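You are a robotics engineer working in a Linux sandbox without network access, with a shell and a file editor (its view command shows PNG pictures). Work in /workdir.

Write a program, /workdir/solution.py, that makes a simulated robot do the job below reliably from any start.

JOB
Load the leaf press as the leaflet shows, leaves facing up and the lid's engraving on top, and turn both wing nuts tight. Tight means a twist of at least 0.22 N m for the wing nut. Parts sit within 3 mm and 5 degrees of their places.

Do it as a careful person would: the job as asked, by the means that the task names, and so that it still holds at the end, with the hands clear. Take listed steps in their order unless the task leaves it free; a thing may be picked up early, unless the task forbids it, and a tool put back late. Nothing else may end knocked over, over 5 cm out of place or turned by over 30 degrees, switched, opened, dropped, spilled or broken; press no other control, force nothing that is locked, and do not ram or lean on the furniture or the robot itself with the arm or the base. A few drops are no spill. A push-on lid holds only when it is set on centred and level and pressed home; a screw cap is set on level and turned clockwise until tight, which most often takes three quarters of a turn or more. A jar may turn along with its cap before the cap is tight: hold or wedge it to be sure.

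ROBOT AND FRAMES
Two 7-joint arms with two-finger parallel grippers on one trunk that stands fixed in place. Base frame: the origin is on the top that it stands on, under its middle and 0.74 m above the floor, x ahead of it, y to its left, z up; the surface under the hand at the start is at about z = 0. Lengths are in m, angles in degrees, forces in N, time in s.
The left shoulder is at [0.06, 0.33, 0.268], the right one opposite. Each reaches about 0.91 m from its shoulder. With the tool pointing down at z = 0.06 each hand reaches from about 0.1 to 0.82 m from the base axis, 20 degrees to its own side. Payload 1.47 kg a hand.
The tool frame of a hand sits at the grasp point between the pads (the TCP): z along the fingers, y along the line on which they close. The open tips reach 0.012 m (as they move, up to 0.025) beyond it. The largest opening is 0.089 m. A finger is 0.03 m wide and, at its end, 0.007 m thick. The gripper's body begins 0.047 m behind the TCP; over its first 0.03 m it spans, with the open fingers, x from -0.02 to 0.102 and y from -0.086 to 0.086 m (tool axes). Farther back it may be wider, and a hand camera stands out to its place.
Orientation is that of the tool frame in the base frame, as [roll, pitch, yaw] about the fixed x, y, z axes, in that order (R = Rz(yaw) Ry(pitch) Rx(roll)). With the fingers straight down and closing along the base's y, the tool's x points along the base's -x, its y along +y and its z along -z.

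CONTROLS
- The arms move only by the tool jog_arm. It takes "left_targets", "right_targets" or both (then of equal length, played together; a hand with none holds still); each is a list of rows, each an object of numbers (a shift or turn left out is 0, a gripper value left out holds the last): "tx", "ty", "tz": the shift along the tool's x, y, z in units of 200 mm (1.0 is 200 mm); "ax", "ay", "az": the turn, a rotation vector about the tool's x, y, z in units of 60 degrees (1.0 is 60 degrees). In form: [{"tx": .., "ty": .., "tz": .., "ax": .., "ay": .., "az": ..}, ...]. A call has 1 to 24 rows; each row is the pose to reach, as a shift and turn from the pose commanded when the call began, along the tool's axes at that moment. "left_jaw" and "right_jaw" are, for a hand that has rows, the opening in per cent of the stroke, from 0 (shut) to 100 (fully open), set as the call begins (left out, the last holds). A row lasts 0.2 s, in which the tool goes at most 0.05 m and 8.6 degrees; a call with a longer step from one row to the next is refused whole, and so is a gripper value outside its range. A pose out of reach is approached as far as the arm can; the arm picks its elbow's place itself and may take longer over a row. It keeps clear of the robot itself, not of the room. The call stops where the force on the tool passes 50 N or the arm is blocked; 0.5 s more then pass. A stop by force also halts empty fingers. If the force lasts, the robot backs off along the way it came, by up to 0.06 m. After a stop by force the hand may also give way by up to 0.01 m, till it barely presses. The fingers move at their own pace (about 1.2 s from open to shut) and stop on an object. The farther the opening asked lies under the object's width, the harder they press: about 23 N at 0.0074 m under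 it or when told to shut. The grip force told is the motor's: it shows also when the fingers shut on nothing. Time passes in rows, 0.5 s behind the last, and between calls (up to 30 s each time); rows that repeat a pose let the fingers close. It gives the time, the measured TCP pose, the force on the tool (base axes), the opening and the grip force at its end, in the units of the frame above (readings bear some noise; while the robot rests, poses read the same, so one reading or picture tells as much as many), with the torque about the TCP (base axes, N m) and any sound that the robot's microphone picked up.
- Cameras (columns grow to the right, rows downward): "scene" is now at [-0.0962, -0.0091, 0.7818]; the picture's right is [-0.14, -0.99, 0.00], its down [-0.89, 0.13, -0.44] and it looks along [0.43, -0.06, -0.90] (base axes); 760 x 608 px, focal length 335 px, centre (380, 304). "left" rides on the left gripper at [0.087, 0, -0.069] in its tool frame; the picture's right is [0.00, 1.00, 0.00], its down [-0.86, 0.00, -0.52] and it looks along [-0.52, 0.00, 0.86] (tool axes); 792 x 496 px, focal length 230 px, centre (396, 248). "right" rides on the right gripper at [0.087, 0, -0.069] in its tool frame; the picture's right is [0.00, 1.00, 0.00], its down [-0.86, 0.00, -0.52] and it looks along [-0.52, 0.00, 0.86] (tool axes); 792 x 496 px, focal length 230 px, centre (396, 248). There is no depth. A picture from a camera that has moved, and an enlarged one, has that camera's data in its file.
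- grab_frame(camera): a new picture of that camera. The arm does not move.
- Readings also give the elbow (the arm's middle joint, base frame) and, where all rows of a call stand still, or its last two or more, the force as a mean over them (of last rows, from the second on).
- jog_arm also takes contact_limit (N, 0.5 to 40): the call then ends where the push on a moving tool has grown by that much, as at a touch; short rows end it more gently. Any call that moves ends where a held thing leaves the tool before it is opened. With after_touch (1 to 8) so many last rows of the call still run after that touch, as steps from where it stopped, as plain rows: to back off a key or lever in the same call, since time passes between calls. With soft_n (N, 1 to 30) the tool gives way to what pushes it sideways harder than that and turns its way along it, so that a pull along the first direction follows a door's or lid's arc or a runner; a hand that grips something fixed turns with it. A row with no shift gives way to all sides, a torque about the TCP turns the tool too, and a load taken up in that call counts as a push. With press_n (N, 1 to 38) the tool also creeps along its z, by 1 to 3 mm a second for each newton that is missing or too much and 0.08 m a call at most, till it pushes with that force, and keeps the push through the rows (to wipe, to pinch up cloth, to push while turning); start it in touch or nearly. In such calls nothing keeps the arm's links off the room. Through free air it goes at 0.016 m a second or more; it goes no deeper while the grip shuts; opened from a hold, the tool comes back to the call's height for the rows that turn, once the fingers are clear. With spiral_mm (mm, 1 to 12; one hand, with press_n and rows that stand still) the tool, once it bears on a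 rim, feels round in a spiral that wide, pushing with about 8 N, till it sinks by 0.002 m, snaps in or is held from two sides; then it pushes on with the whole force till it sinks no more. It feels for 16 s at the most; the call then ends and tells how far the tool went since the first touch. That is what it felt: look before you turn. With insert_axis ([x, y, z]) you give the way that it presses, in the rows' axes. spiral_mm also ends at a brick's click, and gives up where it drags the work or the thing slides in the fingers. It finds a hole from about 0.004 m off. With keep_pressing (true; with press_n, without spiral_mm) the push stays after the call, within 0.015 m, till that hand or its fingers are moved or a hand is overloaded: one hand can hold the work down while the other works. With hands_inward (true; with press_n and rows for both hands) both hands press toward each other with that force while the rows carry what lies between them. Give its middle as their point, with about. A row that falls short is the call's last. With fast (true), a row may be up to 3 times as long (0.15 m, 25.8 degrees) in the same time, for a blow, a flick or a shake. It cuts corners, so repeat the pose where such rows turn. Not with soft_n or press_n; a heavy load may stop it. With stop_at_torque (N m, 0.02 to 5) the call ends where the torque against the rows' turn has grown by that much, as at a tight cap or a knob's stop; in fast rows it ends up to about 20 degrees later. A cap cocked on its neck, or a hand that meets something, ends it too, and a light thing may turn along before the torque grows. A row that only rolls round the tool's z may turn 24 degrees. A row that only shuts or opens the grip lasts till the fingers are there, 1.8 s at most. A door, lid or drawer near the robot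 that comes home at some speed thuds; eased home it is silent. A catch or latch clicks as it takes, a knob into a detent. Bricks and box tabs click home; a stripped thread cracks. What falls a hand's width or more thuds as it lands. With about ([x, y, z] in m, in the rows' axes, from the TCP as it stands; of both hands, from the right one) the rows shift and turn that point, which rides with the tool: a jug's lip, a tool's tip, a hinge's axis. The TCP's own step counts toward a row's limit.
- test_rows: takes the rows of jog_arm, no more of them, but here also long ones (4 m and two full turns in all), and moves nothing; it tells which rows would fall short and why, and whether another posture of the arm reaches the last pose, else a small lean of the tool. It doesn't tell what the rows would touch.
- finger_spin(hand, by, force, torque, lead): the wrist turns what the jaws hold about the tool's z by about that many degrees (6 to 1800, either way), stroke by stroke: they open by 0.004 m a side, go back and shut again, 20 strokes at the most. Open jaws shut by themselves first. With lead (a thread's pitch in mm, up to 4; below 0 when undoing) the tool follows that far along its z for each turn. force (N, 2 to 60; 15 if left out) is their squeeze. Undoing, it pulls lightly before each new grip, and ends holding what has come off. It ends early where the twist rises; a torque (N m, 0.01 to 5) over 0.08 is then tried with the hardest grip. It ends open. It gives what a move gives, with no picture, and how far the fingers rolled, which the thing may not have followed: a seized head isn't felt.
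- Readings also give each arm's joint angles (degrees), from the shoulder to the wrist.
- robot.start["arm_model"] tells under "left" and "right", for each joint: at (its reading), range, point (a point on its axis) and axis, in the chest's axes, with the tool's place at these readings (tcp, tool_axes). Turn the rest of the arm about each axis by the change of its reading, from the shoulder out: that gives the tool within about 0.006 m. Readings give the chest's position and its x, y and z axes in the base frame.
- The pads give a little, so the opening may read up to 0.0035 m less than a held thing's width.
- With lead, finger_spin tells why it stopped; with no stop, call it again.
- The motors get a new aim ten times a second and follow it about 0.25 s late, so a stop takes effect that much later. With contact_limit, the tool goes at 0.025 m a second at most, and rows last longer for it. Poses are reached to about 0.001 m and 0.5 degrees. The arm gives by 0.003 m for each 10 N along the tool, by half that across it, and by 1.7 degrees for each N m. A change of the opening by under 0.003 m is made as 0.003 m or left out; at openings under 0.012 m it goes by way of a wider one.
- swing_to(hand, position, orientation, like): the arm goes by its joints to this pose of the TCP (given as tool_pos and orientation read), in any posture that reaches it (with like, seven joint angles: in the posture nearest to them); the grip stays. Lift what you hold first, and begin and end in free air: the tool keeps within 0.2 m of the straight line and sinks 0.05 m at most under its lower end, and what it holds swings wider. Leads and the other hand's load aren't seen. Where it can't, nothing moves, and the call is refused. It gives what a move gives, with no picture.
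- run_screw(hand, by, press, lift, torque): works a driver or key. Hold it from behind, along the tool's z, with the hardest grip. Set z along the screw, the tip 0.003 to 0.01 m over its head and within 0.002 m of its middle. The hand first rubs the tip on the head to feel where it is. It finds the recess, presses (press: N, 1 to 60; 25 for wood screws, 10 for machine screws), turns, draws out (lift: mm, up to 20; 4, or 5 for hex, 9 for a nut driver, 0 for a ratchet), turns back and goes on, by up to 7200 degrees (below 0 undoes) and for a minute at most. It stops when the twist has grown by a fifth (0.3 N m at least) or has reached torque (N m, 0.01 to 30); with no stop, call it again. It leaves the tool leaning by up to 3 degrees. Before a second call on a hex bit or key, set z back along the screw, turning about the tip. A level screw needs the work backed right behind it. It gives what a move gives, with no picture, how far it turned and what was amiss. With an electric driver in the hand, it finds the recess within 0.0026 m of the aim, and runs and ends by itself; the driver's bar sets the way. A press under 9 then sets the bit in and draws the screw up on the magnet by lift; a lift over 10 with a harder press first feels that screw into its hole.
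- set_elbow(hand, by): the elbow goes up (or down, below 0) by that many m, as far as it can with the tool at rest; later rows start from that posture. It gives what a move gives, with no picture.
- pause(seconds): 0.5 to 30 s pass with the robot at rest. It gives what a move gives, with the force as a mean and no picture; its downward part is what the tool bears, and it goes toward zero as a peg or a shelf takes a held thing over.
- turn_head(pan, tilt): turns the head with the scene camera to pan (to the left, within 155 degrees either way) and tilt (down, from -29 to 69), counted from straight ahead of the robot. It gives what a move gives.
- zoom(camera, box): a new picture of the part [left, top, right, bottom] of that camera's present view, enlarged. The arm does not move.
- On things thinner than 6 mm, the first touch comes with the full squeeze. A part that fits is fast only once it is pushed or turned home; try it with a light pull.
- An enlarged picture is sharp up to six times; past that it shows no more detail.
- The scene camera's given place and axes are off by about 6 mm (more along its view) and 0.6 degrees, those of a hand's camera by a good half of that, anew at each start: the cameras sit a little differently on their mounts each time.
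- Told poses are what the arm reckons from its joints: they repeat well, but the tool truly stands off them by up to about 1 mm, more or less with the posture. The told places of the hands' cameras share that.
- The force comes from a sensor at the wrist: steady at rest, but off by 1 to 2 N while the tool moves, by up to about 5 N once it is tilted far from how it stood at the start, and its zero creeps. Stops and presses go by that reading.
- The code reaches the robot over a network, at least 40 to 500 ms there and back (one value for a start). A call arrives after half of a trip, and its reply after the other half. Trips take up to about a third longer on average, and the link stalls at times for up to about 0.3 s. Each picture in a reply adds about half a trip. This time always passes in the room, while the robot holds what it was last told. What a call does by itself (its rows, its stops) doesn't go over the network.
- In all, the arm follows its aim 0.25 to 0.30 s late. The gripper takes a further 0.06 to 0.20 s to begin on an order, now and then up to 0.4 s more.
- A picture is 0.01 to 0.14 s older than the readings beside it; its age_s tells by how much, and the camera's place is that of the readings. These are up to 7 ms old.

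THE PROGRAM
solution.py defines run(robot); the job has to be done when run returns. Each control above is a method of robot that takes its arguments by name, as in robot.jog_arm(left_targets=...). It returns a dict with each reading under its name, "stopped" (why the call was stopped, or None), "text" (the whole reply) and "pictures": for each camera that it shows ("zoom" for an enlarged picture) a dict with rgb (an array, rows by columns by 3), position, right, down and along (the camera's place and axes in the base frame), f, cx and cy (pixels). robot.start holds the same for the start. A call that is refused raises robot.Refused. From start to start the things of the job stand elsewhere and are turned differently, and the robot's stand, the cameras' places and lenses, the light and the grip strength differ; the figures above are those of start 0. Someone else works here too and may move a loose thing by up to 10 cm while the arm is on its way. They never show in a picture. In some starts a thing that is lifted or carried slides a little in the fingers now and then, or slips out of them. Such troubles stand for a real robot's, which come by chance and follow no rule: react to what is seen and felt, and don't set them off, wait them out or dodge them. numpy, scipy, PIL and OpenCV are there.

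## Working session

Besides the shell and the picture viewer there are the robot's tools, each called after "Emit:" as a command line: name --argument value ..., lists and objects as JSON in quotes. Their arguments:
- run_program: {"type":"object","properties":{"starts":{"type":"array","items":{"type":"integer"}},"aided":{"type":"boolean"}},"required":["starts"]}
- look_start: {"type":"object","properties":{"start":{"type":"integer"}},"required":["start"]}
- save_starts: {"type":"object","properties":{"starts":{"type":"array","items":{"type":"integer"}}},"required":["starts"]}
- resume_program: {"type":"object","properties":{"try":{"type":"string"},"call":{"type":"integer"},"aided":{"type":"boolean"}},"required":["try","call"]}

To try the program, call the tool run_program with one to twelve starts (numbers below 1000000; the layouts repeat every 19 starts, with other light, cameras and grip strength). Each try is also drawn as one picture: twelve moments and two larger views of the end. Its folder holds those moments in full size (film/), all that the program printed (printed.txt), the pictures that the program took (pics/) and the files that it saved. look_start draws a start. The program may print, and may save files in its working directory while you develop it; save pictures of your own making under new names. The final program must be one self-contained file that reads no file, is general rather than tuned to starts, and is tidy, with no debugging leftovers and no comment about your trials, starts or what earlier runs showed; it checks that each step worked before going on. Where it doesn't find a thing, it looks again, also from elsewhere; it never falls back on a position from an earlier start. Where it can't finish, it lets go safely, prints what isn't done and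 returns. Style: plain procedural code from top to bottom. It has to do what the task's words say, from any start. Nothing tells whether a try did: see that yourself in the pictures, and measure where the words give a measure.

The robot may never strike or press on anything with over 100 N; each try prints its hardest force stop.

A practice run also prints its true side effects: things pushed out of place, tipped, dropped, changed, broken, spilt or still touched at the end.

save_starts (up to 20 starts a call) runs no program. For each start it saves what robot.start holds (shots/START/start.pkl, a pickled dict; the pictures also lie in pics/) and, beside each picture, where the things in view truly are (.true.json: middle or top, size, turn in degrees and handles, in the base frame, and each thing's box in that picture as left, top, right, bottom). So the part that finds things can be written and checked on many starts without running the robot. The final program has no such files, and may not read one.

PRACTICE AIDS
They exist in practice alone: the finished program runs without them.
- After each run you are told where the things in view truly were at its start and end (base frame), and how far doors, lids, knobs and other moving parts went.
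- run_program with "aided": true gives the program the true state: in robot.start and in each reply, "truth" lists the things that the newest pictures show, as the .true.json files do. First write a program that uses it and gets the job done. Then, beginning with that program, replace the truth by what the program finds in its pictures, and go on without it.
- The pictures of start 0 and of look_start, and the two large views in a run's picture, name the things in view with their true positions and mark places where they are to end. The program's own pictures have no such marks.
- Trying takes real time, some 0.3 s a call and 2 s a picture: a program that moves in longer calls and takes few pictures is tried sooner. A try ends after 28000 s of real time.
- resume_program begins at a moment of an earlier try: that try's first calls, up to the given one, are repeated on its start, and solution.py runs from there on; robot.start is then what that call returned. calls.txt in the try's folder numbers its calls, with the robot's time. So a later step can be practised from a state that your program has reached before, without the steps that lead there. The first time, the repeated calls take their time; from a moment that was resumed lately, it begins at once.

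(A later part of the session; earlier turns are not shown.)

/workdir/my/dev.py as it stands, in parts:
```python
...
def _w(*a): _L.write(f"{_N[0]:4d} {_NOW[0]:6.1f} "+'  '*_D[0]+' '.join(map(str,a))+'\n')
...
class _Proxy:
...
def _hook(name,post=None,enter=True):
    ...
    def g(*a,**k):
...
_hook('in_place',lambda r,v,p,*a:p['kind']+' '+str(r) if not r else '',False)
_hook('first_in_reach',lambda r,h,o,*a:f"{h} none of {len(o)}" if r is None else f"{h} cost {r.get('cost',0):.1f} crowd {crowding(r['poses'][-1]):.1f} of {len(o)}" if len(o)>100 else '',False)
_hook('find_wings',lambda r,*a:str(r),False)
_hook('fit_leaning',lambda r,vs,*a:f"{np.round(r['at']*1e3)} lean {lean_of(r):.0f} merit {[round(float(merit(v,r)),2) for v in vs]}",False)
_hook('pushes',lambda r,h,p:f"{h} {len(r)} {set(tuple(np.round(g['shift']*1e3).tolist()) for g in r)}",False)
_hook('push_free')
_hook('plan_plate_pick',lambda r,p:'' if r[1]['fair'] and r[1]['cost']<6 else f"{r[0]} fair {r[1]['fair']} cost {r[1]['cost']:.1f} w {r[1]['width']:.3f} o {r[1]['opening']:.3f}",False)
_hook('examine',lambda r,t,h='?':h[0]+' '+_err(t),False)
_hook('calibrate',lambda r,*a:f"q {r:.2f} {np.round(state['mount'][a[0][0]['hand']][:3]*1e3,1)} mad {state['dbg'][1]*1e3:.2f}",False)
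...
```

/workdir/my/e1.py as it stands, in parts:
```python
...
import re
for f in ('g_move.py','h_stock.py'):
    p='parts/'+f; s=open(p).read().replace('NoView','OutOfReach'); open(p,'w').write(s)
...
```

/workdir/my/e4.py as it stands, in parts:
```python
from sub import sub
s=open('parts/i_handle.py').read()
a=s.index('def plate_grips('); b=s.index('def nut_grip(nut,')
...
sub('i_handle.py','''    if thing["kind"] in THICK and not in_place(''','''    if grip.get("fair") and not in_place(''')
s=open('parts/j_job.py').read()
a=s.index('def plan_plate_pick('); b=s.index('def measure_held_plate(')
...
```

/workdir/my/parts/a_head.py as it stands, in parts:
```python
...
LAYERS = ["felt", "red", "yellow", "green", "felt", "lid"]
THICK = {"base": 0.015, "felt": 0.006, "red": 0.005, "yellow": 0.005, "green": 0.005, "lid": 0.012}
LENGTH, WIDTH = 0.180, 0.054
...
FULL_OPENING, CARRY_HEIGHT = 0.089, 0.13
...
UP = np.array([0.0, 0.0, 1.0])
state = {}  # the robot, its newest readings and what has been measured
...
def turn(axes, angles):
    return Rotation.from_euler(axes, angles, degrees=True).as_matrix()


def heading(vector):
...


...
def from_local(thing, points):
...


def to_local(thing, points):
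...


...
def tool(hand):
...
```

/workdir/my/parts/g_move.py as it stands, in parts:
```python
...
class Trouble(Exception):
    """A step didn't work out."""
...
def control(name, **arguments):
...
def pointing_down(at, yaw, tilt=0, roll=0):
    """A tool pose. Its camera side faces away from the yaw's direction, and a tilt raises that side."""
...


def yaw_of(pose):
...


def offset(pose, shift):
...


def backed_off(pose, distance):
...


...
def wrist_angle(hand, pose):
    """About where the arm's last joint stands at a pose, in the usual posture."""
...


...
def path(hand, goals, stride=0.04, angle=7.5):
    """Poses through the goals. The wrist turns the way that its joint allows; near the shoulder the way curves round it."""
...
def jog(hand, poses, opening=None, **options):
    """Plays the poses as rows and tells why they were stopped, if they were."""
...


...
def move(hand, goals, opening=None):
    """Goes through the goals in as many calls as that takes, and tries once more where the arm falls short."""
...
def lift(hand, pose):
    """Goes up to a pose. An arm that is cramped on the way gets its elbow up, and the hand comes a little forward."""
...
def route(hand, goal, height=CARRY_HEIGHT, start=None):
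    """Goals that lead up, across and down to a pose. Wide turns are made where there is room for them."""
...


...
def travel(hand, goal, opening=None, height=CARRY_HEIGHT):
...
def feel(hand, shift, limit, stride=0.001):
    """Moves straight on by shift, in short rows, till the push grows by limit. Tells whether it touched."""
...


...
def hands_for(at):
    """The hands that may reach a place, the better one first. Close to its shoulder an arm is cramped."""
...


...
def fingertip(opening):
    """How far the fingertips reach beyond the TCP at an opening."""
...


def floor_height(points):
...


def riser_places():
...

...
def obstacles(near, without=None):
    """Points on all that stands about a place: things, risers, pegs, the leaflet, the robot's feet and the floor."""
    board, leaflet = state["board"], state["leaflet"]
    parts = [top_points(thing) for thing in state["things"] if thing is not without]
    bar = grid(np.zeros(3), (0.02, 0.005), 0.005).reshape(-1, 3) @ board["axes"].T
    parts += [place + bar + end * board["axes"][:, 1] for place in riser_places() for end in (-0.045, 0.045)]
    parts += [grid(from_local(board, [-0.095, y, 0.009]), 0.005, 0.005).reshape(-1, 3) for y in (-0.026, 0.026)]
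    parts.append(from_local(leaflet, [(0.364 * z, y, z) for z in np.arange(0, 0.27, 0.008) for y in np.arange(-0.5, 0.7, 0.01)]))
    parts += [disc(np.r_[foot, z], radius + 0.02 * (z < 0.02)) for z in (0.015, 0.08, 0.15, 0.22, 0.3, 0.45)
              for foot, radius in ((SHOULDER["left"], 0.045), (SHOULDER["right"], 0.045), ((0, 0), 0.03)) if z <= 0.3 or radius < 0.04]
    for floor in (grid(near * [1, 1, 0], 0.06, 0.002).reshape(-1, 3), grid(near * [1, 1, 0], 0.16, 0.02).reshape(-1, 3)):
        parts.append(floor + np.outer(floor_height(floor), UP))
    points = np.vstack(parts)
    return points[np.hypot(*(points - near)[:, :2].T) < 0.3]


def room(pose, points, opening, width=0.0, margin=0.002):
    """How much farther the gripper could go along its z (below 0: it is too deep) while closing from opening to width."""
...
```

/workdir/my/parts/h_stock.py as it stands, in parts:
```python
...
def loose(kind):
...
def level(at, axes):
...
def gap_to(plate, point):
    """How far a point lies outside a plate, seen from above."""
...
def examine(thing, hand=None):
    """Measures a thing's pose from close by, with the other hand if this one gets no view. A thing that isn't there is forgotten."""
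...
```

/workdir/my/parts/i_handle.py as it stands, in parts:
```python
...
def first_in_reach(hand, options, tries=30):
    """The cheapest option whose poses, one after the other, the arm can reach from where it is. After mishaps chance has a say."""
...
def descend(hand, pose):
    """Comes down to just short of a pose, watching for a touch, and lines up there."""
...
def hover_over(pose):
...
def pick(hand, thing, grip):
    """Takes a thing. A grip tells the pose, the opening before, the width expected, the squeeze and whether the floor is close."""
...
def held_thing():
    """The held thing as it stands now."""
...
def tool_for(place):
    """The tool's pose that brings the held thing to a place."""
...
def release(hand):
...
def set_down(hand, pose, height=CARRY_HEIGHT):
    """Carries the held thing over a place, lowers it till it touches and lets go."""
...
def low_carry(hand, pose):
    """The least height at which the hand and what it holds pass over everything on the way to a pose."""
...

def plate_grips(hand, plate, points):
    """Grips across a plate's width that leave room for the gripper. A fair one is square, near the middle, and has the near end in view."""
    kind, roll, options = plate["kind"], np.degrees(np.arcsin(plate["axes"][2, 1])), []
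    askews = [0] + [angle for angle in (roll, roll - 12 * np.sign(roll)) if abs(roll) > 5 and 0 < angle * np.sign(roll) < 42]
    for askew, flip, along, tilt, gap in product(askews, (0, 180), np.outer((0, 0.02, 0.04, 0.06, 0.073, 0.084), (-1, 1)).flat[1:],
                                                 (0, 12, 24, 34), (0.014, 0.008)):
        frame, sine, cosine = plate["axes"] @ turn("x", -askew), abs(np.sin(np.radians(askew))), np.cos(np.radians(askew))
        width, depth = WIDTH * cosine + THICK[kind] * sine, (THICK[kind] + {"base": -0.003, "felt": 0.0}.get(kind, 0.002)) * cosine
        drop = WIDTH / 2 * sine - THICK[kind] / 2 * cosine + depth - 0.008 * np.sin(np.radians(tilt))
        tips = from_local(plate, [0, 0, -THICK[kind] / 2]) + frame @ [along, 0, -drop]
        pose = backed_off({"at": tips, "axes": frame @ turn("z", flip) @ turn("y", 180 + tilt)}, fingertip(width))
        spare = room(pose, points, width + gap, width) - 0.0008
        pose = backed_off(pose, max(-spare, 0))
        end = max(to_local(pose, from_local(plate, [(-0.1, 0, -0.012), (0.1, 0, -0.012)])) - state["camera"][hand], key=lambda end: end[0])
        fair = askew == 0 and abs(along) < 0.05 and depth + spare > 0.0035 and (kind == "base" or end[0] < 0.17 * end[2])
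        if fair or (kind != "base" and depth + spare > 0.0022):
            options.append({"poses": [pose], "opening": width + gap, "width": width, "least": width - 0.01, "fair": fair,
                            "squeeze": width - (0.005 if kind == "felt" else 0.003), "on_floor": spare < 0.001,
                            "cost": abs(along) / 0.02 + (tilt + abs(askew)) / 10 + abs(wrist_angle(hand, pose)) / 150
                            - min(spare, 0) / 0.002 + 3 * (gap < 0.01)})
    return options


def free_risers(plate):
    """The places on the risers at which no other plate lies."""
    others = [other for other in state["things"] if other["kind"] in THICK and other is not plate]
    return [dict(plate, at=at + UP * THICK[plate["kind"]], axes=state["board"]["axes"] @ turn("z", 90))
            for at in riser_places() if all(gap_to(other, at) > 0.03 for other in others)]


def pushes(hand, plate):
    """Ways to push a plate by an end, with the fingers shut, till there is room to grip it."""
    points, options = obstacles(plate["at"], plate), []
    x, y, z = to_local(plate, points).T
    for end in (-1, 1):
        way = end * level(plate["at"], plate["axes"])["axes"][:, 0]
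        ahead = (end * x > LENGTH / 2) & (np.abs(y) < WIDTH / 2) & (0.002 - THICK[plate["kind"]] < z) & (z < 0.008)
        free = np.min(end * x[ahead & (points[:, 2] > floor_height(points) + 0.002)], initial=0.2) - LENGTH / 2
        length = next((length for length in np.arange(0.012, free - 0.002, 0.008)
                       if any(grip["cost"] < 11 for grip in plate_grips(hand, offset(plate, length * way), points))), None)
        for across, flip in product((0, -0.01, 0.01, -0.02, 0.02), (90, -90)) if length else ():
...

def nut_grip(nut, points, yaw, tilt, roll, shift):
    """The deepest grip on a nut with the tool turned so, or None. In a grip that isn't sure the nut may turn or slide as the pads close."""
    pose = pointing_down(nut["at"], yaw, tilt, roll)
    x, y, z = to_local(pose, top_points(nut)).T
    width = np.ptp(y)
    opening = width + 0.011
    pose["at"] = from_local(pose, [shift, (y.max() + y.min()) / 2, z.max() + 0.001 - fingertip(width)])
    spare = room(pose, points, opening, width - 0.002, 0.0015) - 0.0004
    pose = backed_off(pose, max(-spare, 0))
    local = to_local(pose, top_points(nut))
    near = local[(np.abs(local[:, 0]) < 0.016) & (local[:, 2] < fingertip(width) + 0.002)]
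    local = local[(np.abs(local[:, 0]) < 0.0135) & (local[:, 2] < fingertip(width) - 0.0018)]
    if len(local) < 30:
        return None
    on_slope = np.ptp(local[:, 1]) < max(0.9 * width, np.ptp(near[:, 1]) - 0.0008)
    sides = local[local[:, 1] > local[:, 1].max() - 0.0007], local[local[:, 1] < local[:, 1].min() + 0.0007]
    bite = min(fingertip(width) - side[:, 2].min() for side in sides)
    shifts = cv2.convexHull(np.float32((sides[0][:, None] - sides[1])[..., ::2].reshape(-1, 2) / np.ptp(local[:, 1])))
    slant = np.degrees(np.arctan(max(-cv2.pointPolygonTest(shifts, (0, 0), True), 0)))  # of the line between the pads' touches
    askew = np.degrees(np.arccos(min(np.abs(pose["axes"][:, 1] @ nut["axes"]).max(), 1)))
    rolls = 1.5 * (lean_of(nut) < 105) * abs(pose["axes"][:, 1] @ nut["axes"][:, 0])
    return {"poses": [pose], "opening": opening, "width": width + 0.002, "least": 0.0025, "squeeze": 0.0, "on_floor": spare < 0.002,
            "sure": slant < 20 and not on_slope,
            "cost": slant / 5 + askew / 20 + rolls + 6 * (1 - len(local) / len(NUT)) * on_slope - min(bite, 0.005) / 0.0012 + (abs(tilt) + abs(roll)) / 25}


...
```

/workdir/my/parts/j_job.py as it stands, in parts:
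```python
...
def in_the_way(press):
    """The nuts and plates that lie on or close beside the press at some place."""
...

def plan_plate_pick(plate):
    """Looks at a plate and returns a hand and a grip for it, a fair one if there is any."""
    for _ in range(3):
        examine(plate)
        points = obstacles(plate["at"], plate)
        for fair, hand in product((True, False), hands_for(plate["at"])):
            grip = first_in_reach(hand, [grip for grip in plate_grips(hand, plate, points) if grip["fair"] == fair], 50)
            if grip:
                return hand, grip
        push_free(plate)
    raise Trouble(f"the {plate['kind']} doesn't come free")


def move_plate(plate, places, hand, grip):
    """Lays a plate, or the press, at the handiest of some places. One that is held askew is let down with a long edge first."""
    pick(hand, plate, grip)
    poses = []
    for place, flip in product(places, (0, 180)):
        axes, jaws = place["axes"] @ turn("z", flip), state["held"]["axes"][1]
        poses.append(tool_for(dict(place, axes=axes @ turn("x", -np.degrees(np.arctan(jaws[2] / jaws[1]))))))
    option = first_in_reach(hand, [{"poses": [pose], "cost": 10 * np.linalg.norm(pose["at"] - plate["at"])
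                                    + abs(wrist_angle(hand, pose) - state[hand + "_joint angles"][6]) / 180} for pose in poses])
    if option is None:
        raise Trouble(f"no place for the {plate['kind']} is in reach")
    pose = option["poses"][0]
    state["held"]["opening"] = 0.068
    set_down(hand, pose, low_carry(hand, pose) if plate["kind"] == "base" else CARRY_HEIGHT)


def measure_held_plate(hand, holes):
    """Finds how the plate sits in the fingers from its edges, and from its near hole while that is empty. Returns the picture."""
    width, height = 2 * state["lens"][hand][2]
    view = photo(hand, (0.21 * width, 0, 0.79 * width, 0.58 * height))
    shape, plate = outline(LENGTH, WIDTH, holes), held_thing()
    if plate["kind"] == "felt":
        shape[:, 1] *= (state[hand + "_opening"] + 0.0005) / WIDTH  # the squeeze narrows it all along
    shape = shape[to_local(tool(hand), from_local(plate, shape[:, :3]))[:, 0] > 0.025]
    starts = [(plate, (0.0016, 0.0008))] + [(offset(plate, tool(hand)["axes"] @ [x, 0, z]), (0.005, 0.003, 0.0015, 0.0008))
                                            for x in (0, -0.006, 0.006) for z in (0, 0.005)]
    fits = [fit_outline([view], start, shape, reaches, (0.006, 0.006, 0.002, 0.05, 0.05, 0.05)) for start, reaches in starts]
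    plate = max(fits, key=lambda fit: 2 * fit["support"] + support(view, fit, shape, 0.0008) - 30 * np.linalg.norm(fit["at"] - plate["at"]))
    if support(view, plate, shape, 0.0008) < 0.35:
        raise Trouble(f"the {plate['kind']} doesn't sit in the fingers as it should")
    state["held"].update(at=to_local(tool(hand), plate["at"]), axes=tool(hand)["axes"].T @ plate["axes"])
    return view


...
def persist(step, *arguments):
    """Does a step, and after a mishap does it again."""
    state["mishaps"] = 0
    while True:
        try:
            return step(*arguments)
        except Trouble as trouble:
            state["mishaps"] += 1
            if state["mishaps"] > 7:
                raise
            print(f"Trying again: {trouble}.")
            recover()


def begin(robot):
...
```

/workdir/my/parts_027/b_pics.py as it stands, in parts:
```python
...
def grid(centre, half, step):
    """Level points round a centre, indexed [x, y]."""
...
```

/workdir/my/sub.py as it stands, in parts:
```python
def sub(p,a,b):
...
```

```bash
cd /workdir/my; cat > e5.py <<'E'
from sub import sub
s=open('parts/i_handle.py').read()
a=s.index('def plate_grips('); b=s.index('def nut_grip(nut,')
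s=s[:a]+'''def plate_grips(hand, plate, points):
    """Grips across a plate's width that leave room for the gripper. A fair one is near the middle and has the near end in view."""
    kind = plate["kind"]
    depth = THICK[kind] + {"base": -0.003, "felt": 0.0}.get(kind, 0.002)
    for (along, tilt), flip, way, opening in product([*product((0, 0.02, 0.04, 0.06), (0, 12, 24, 34)), (0.072, 0), (0.082, 0)],
                                                     (0, 180), (1, -1), (0.068, 0.061)):
        tips = from_local(plate, [way * along, 0, 0.008 * np.sin(np.radians(tilt)) - depth])
        pose = backed_off({"at": tips, "axes": plate["axes"] @ turn("z", flip) @ turn("y", 180 + tilt)}, fingertip(WIDTH))
        spare = room(pose, points, opening, WIDTH) - 0.0008
        pose = backed_off(pose, max(-spare, 0))
        end = max(to_local(pose, from_local(plate, [(-0.1, 0, -0.012), (0.1, 0, -0.012)])) - state["camera"][hand], key=lambda end: end[0])
        if depth + spare > 0.0035 and (along or way > 0):
            yield {"poses": [pose], "opening": opening, "width": WIDTH, "least": 0.044, "squeeze": 0.049 if kind == "felt" else 0.051,
                   "on_floor": spare < 0.001, "fair": along < 0.05 and (kind == "base" or end[0] < 0.17 * end[2]),
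                   "cost": along / 0.02 + tilt / 10 + abs(wrist_angle(hand, pose)) / 150 - min(spare, 0) / 0.002 + 4 * (opening < 0.065)}


def choose_grip(plate, kinds):
    """A hand and a grip in its reach, of the first of these kinds (fair or not) that there is; or None."""
    points = obstacles(plate["at"], plate)
    for fair, hand in product(kinds, hands_for(plate["at"])):
        grip = first_in_reach(hand, [grip for grip in plate_grips(hand, plate, points) if grip["fair"] == fair], 40)
        if grip:
            return hand, grip
    return None


def slide_press(press, plate):
    """Takes the press where it is free and slides it away from a plate that lies against its side. False if there is no such grip."""
    side = to_local(press, plate["at"])[1]
    found = abs(side) > 0.03 and choose_grip(press, (True, False))
    if found:
        pick(found[0], press, found[1])
        feel(found[0], -0.04 * np.sign(side) * press["axes"][:, 1], 12, 0.003)
        release(found[0])
    return bool(found)


def comes_free(hand, plate, points):
    """Whether a plate, let down level at its place, would lie evenly and with room for a fair grip."""
    flat = level(plate["at"], plate["axes"])
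    x, y, _ = to_local(flat, points).T
    under = (np.abs(x) < LENGTH / 2) & (np.abs(y) < WIDTH / 2 - 0.005)
    flat["at"][2] = points[under, 2].max() + THICK[plate["kind"]]
    bearing = y[under & (points[:, 2] > points[under, 2].max() - 0.002)]
    return bearing.min() < -0.008 and bearing.max() > 0.008 and any(grip["fair"] for grip in plate_grips(hand, dict(plate, **flat), points))


def pushes(hand, plate):
    """Ways to push a plate with the shut fingers till it comes free. Failing that, a push along its length makes an end stick out."""
    points, half, thick = obstacles(plate["at"], plate), np.array([LENGTH, WIDTH, 0]) / 2, THICK[plate["kind"]]
    raised = to_local(plate, points[points[:, 2] > floor_height(points) + 0.002])
    for (way, side), sign in product((np.eye(3)[:2], np.eye(3)[1::-1]), (1, -1)):
        direction, ahead = sign * level(plate["at"], plate["axes"])["axes"] @ way, sign * raised @ way - half @ way
        blocking = (ahead > 0) & (np.abs(raised @ side) < half @ side - 0.007) & (raised[:, 2] > 0.002 - thick)
        lengths = np.arange(0.012, np.min(ahead[blocking], initial=0.1), 0.006)
        good = next((length for length in lengths if comes_free(hand, offset(plate, length * direction), points)), None)
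        if not (good or way[0] and len(lengths)):
            continue
        length, inward = good or lengths[:5][-1], direction @ (state["board"]["at"] - plate["at"]) > 0
        for aside, flip in product((0, -0.01, 0.01, -0.02, 0.02), (90, -90)):
            top, bottom = from_local(plate, [aside * side - sign * half * way - depth * UP for depth in (0, thick)])
            tips = min(top, bottom, key=lambda corner: corner @ direction) - 0.0105 * direction
            start = pointing_down(np.r_[tips[:2], fingertip(0)], heading(direction) + flip)
            stroke = direction * (length + 0.005)
            rise = 0.001 - min(room(offset(start, part * stroke), points, 0.0) for part in np.linspace(0, 1, 7))
            if rise < top[2] - 0.0025:
                yield {"poses": [offset(start, rise * UP), offset(start, rise * UP + stroke)], "shift": length * direction,
                       "cost": (abs(aside) + rise) / 0.01 + (length / 0.02 if good else 12 + 3 * inward - length / 0.01)
                       + abs(wrist_angle(hand, start)) / 150}


def push_plate(plate):
    """Pushes a plate that can't be gripped to a better place."""
    for hand in hands_for(plate["at"]):
        option = first_in_reach(hand, list(pushes(hand, plate)))
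        if option:
            break
    else:
        raise Trouble(f"neither hand can get at the {plate['kind']}")
    start, end = option["poses"]
    travel(hand, hover_over(start), 0.0)
    descend(hand, start)
    feel(hand, start["at"] - tool(hand)["at"], 3)
    feel(hand, end["at"] - start["at"], 8, 0.003)
    plate["at"] = plate["at"] + option["shift"]
    move(hand, [offset(tool(hand), 0.003 * (UP - option["shift"] / np.linalg.norm(option["shift"])))])
    lift(hand, hover_over(tool(hand)))


'''+s[b:]
open('parts/i_handle.py','w').write(s)
s=open('parts/j_job.py').read()
a=s.index('def plan_plate_pick('); b=s.index('def measure_held_plate(')
s=s[:a]+'''def plan_plate_pick(plate):
    """Looks at a plate and returns a hand and a grip for it. Where there is no room for a grip, room is made."""
    for _ in range(4):
        examine(plate)
        found = choose_grip(plate, (True,) if plate["kind"] == "base" else (True, False))
        if found:
            return found
        beside = [press for press in loose("base") if any(thing is plate for thing in in_the_way(press))]
        if not (beside and slide_press(beside[0], plate)):
            push_plate(plate)
        for press in loose("base"):
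            press["seen_by"] = None
    raise Trouble(f"the {plate['kind']} doesn't come free")


def free_risers(plate):
    """The places on the risers at which no other plate lies."""
    others = [other for other in state["things"] if other["kind"] in THICK and other is not plate]
    return [dict(plate, at=at + UP * THICK[plate["kind"]], axes=state["board"]["axes"] @ turn("z", 90))
            for at in riser_places() if all(gap_to(other, at) > 0.03 for other in others)]


def move_plate(plate, places, hand, grip):
    """Lays a plate, or the press, at the handiest of some places."""
    pick(hand, plate, grip)
    poses = [tool_for(dict(place, axes=place["axes"] @ turn("z", flip))) for place in places for flip in (0, 180)]
    option = first_in_reach(hand, [{"poses": [pose], "cost": 10 * np.linalg.norm(pose["at"] - plate["at"])
                                    + abs(wrist_angle(hand, pose) - state[hand + "_joint angles"][6]) / 180} for pose in poses])
    if option is None:
        raise Trouble(f"no place for the {plate['kind']} is in reach")
    pose = option["poses"][0]
    set_down(hand, pose, low_carry(hand, pose) if plate["kind"] == "base" else CARRY_HEIGHT)


'''+s[b:]
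open('parts/j_job.py','w').write(s)
sub('g_move.py','''    for floor in (grid(near * [1, 1, 0], 0.06, 0.002).reshape(-1, 3), grid(near * [1, 1, 0], 0.16, 0.02).reshape(-1, 3)):
        parts.append(floor + np.outer(floor_height(floor), UP))''','''    for half, step in ((0.06, 0.002), (0.21, 0.005 if without and without["kind"] in THICK else 0.02)):
        floor = grid(near * [1, 1, 0], half, step).reshape(-1, 3)
        parts.append(floor + np.outer(floor_height(floor), UP))''')
s=open('dev.py').read()
a=s.index("_hook('pushes'"); b=s.index("_hook('examine'")
s=s[:a]+'''_pu=pushes
def pushes(h,p):
    r=list(_pu(h,p)); _w('= pushes',h,len(r),{tuple(np.round(g['shift']*1e3).astype(int).tolist()):round(float(g['cost']),1) for g in sorted(r,key=lambda g:-g['cost'])}); return r
_hook('push_plate'); _hook('slide_press',lambda r,*a:str(r))
_hook('plan_plate_pick',lambda r,p:'' if r[1]['fair'] and r[1]['cost']<6 else f"{r[0]} fair {r[1]['fair']} cost {r[1]['cost']:.1f} o {r[1]['opening']:.3f}",False)
'''+s[b:]
s=s.replace('''_hook('first_in_reach',lambda r,h,o,*a:f"{h} none of {len(o)}" if r is None else''','''_hook('first_in_reach',lambda r,h,o,*a:'' if not o else f"{h} none of {len(o)}" if r is None else''')
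open('dev.py','w').write(s)
E
python e5.py; ./build.sh dev.py res.py; cd ../runs;  . ../my/fn.sh; R=029; t 36 362 377 170
```

```text
2038 ../solution.py
 362 719.8 = sightings red [318, -322, 26]:0.45
 376 751.6 = fit_leaning [ 326. -323. 26.] lean 31 merit [0.8, 0.62, 0.75]
 376 751.6 = examine ? red [ 329.8 -327.8 14. ] yaw 90.2 lean 0.0 | err [ 2.8 -4.8] yaw 0.2 tilt 30 z [0.009, 0.041]
 376 751.6 = first_in_reach right none of 0
 376 751.6 = first_in_reach left none of 0
 377 751.6 = plan_plate_pick right fair False cost 5.7 w 0.054 o 0.068
 377 751.6 > move_plate red right
```

Emit:
resume_program --try "027_start36" --call 169 --aided true

```text
start 36: the program ran to its end; ended at 520 s after 109 calls; force stops 0; side effects: none; picture: runs/030_start36/film.png
truly, at the start (base frame, m): press base middle [0.4, -0.261, 0.041], turned -45.0 degrees; felt pad middle [0.443, -0.07, 0.024], turned -89.0 degrees; red leaf blotter middle [0.349, -0.495, 0.024], turned -89.0 degrees; yellow leaf blotter middle [0.247, -0.072, 0.024], turned -89.0 degrees; green leaf blotter middle [0.447, -0.494, 0.024], turned -89.0 degrees; felt pad middle [0.251, -0.496, 0.024], turned -89.0 degrees; press lid middle [0.345, -0.071, 0.027], turned -89.0 degrees; steel washer middle [0.252, -0.258, 0.02], turned -89.0 degrees; steel washer middle [0.252, -0.31, 0.02], turned -89.0 degrees; wing nut middle [0.144, -0.451, 0.007], turned 143.0 degrees; wing nut middle [0.143, -0.515, 0.007], turned -31.0 degrees; letter n block middle [0.4, 0.068, 0.021], turned -84.0 degrees; letter y block middle [0.325, 0.068, 0.021], turned -84.0 degrees; letter o block middle [0.4, 0.13, 0.021], turned -95.0 degrees; green leaf block middle [0.325, 0.13, 0.021],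 turned -84.0 degrees; letter h block middle [0.25, 0.068, 0.021], turned -95.0 degrees
truly, at the end (base frame, m): press base middle [0.408, -0.28, 0.041], turned -90.0 degrees; felt pad middle [0.443, -0.07, 0.024], turned -89.0 degrees; red leaf blotter middle [0.408, -0.28, 0.033], turned -90.0 degrees; yellow leaf blotter middle [0.247, -0.072, 0.024], turned -89.0 degrees; green leaf blotter middle [0.447, -0.494, 0.024], turned -89.0 degrees; felt pad middle [0.408, -0.28, 0.027], turned 90.0 degrees; press lid middle [0.345, -0.071, 0.027], turned -89.0 degrees; steel washer middle [0.252, -0.258, 0.02], turned -89.0 degrees; steel washer middle [0.252, -0.31, 0.02], turned -89.0 degrees; letter a block middle [0.325, 0.39, 0.021], turned -90.0 degrees; thumb nut middle [0.25, 0.39, 0.017], turned 90.0 degrees; letter k block middle [0.4, 0.39, 0.021], turned -95.0 degrees; iron chase middle [0.335, 0.26, 0.023], turned -90.0 degrees; locking bar middle [0.207, 0.26, 0.023], turned 0.0 degrees; blue project board middle [0.325, 0.26, 0.005], turned -90.0 degrees; laundry tub middle [0.282, -1.07, 0.043], turned -90.0 degrees
Trying again: the red isn't where it was.
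DONE
```

```bash
cd /workdir/my; cat > drop.py <<'E'

_DROP=[None]; _RNG=np.random.default_rng(int(_t.time()*1e3)%100000)
_travel=travel
def travel(hand,goal,opening=None,height=CARRY_HEIGHT):
    if state['held'] and _DROP[0]==state['held']['thing']['kind'] and _INLAY[0]:
        _DROP[0]=None
        poses=path(hand,route(hand,goal,height),0.02,15)
        if _RNG.random()<0.3:
            ahead=-turn('z',yaw_of(goal))[:,0]
            p=offset(goal,ahead*_RNG.uniform(0,0.04)+np.r_[_RNG.normal(0,0.004,2),-_RNG.uniform(0,0.01)]); _travel(hand,p); how='hover'; nxt=[p]*3
        else:
            k=int(_RNG.integers(2,len(poses))); how=f'row {k}/{len(poses)}'
            move(hand,[poses[i] for i in range(0,k,2)]); nxt=(poses[k:k+3]+[poses[-1]]*3)[:3]
        try: jog(hand,path(hand,nxt)[:8],0.066)
        except Trouble: pass
        control('pause',seconds=1.0)
        _w('DROPPED',state['held']['thing']['kind'],how,np.round(held_thing()['at']*1e3))
        raise Trouble('dropped')
    return _travel(hand,goal,opening,height)
_INLAY=[0]
_pick=pick
def pick(hand,thing,grip):
    import sys
    r=_pick(hand,thing,grip); _INLAY[0]=sys._getframe(1).f_code.co_name=='lay_plate'; return r
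_CAP[:]=[30,5400]
def _main(robot):
    begin(robot)
    try:
        persist(prepare,'left'); persist(prepare,'right')
        for n,k in enumerate(LAYERS,1):
            _DROP[0]=k; persist(load_layer,n)
        print('DONE')
    except Trouble as t: print('Stopped',t)
E
sed -i 's/print(f"Trying again: {trouble}.")/print(f"Trying again: {trouble}.")/' parts/j_job.py; cat > quiet.py <<'E'

def print(*a):
    import builtins
    if not str(a[0]).startswith('Trying'): builtins.print(*a)
E
./build.sh dev.py drop.py quiet.py
```

```text
2065 ../solution.py
```

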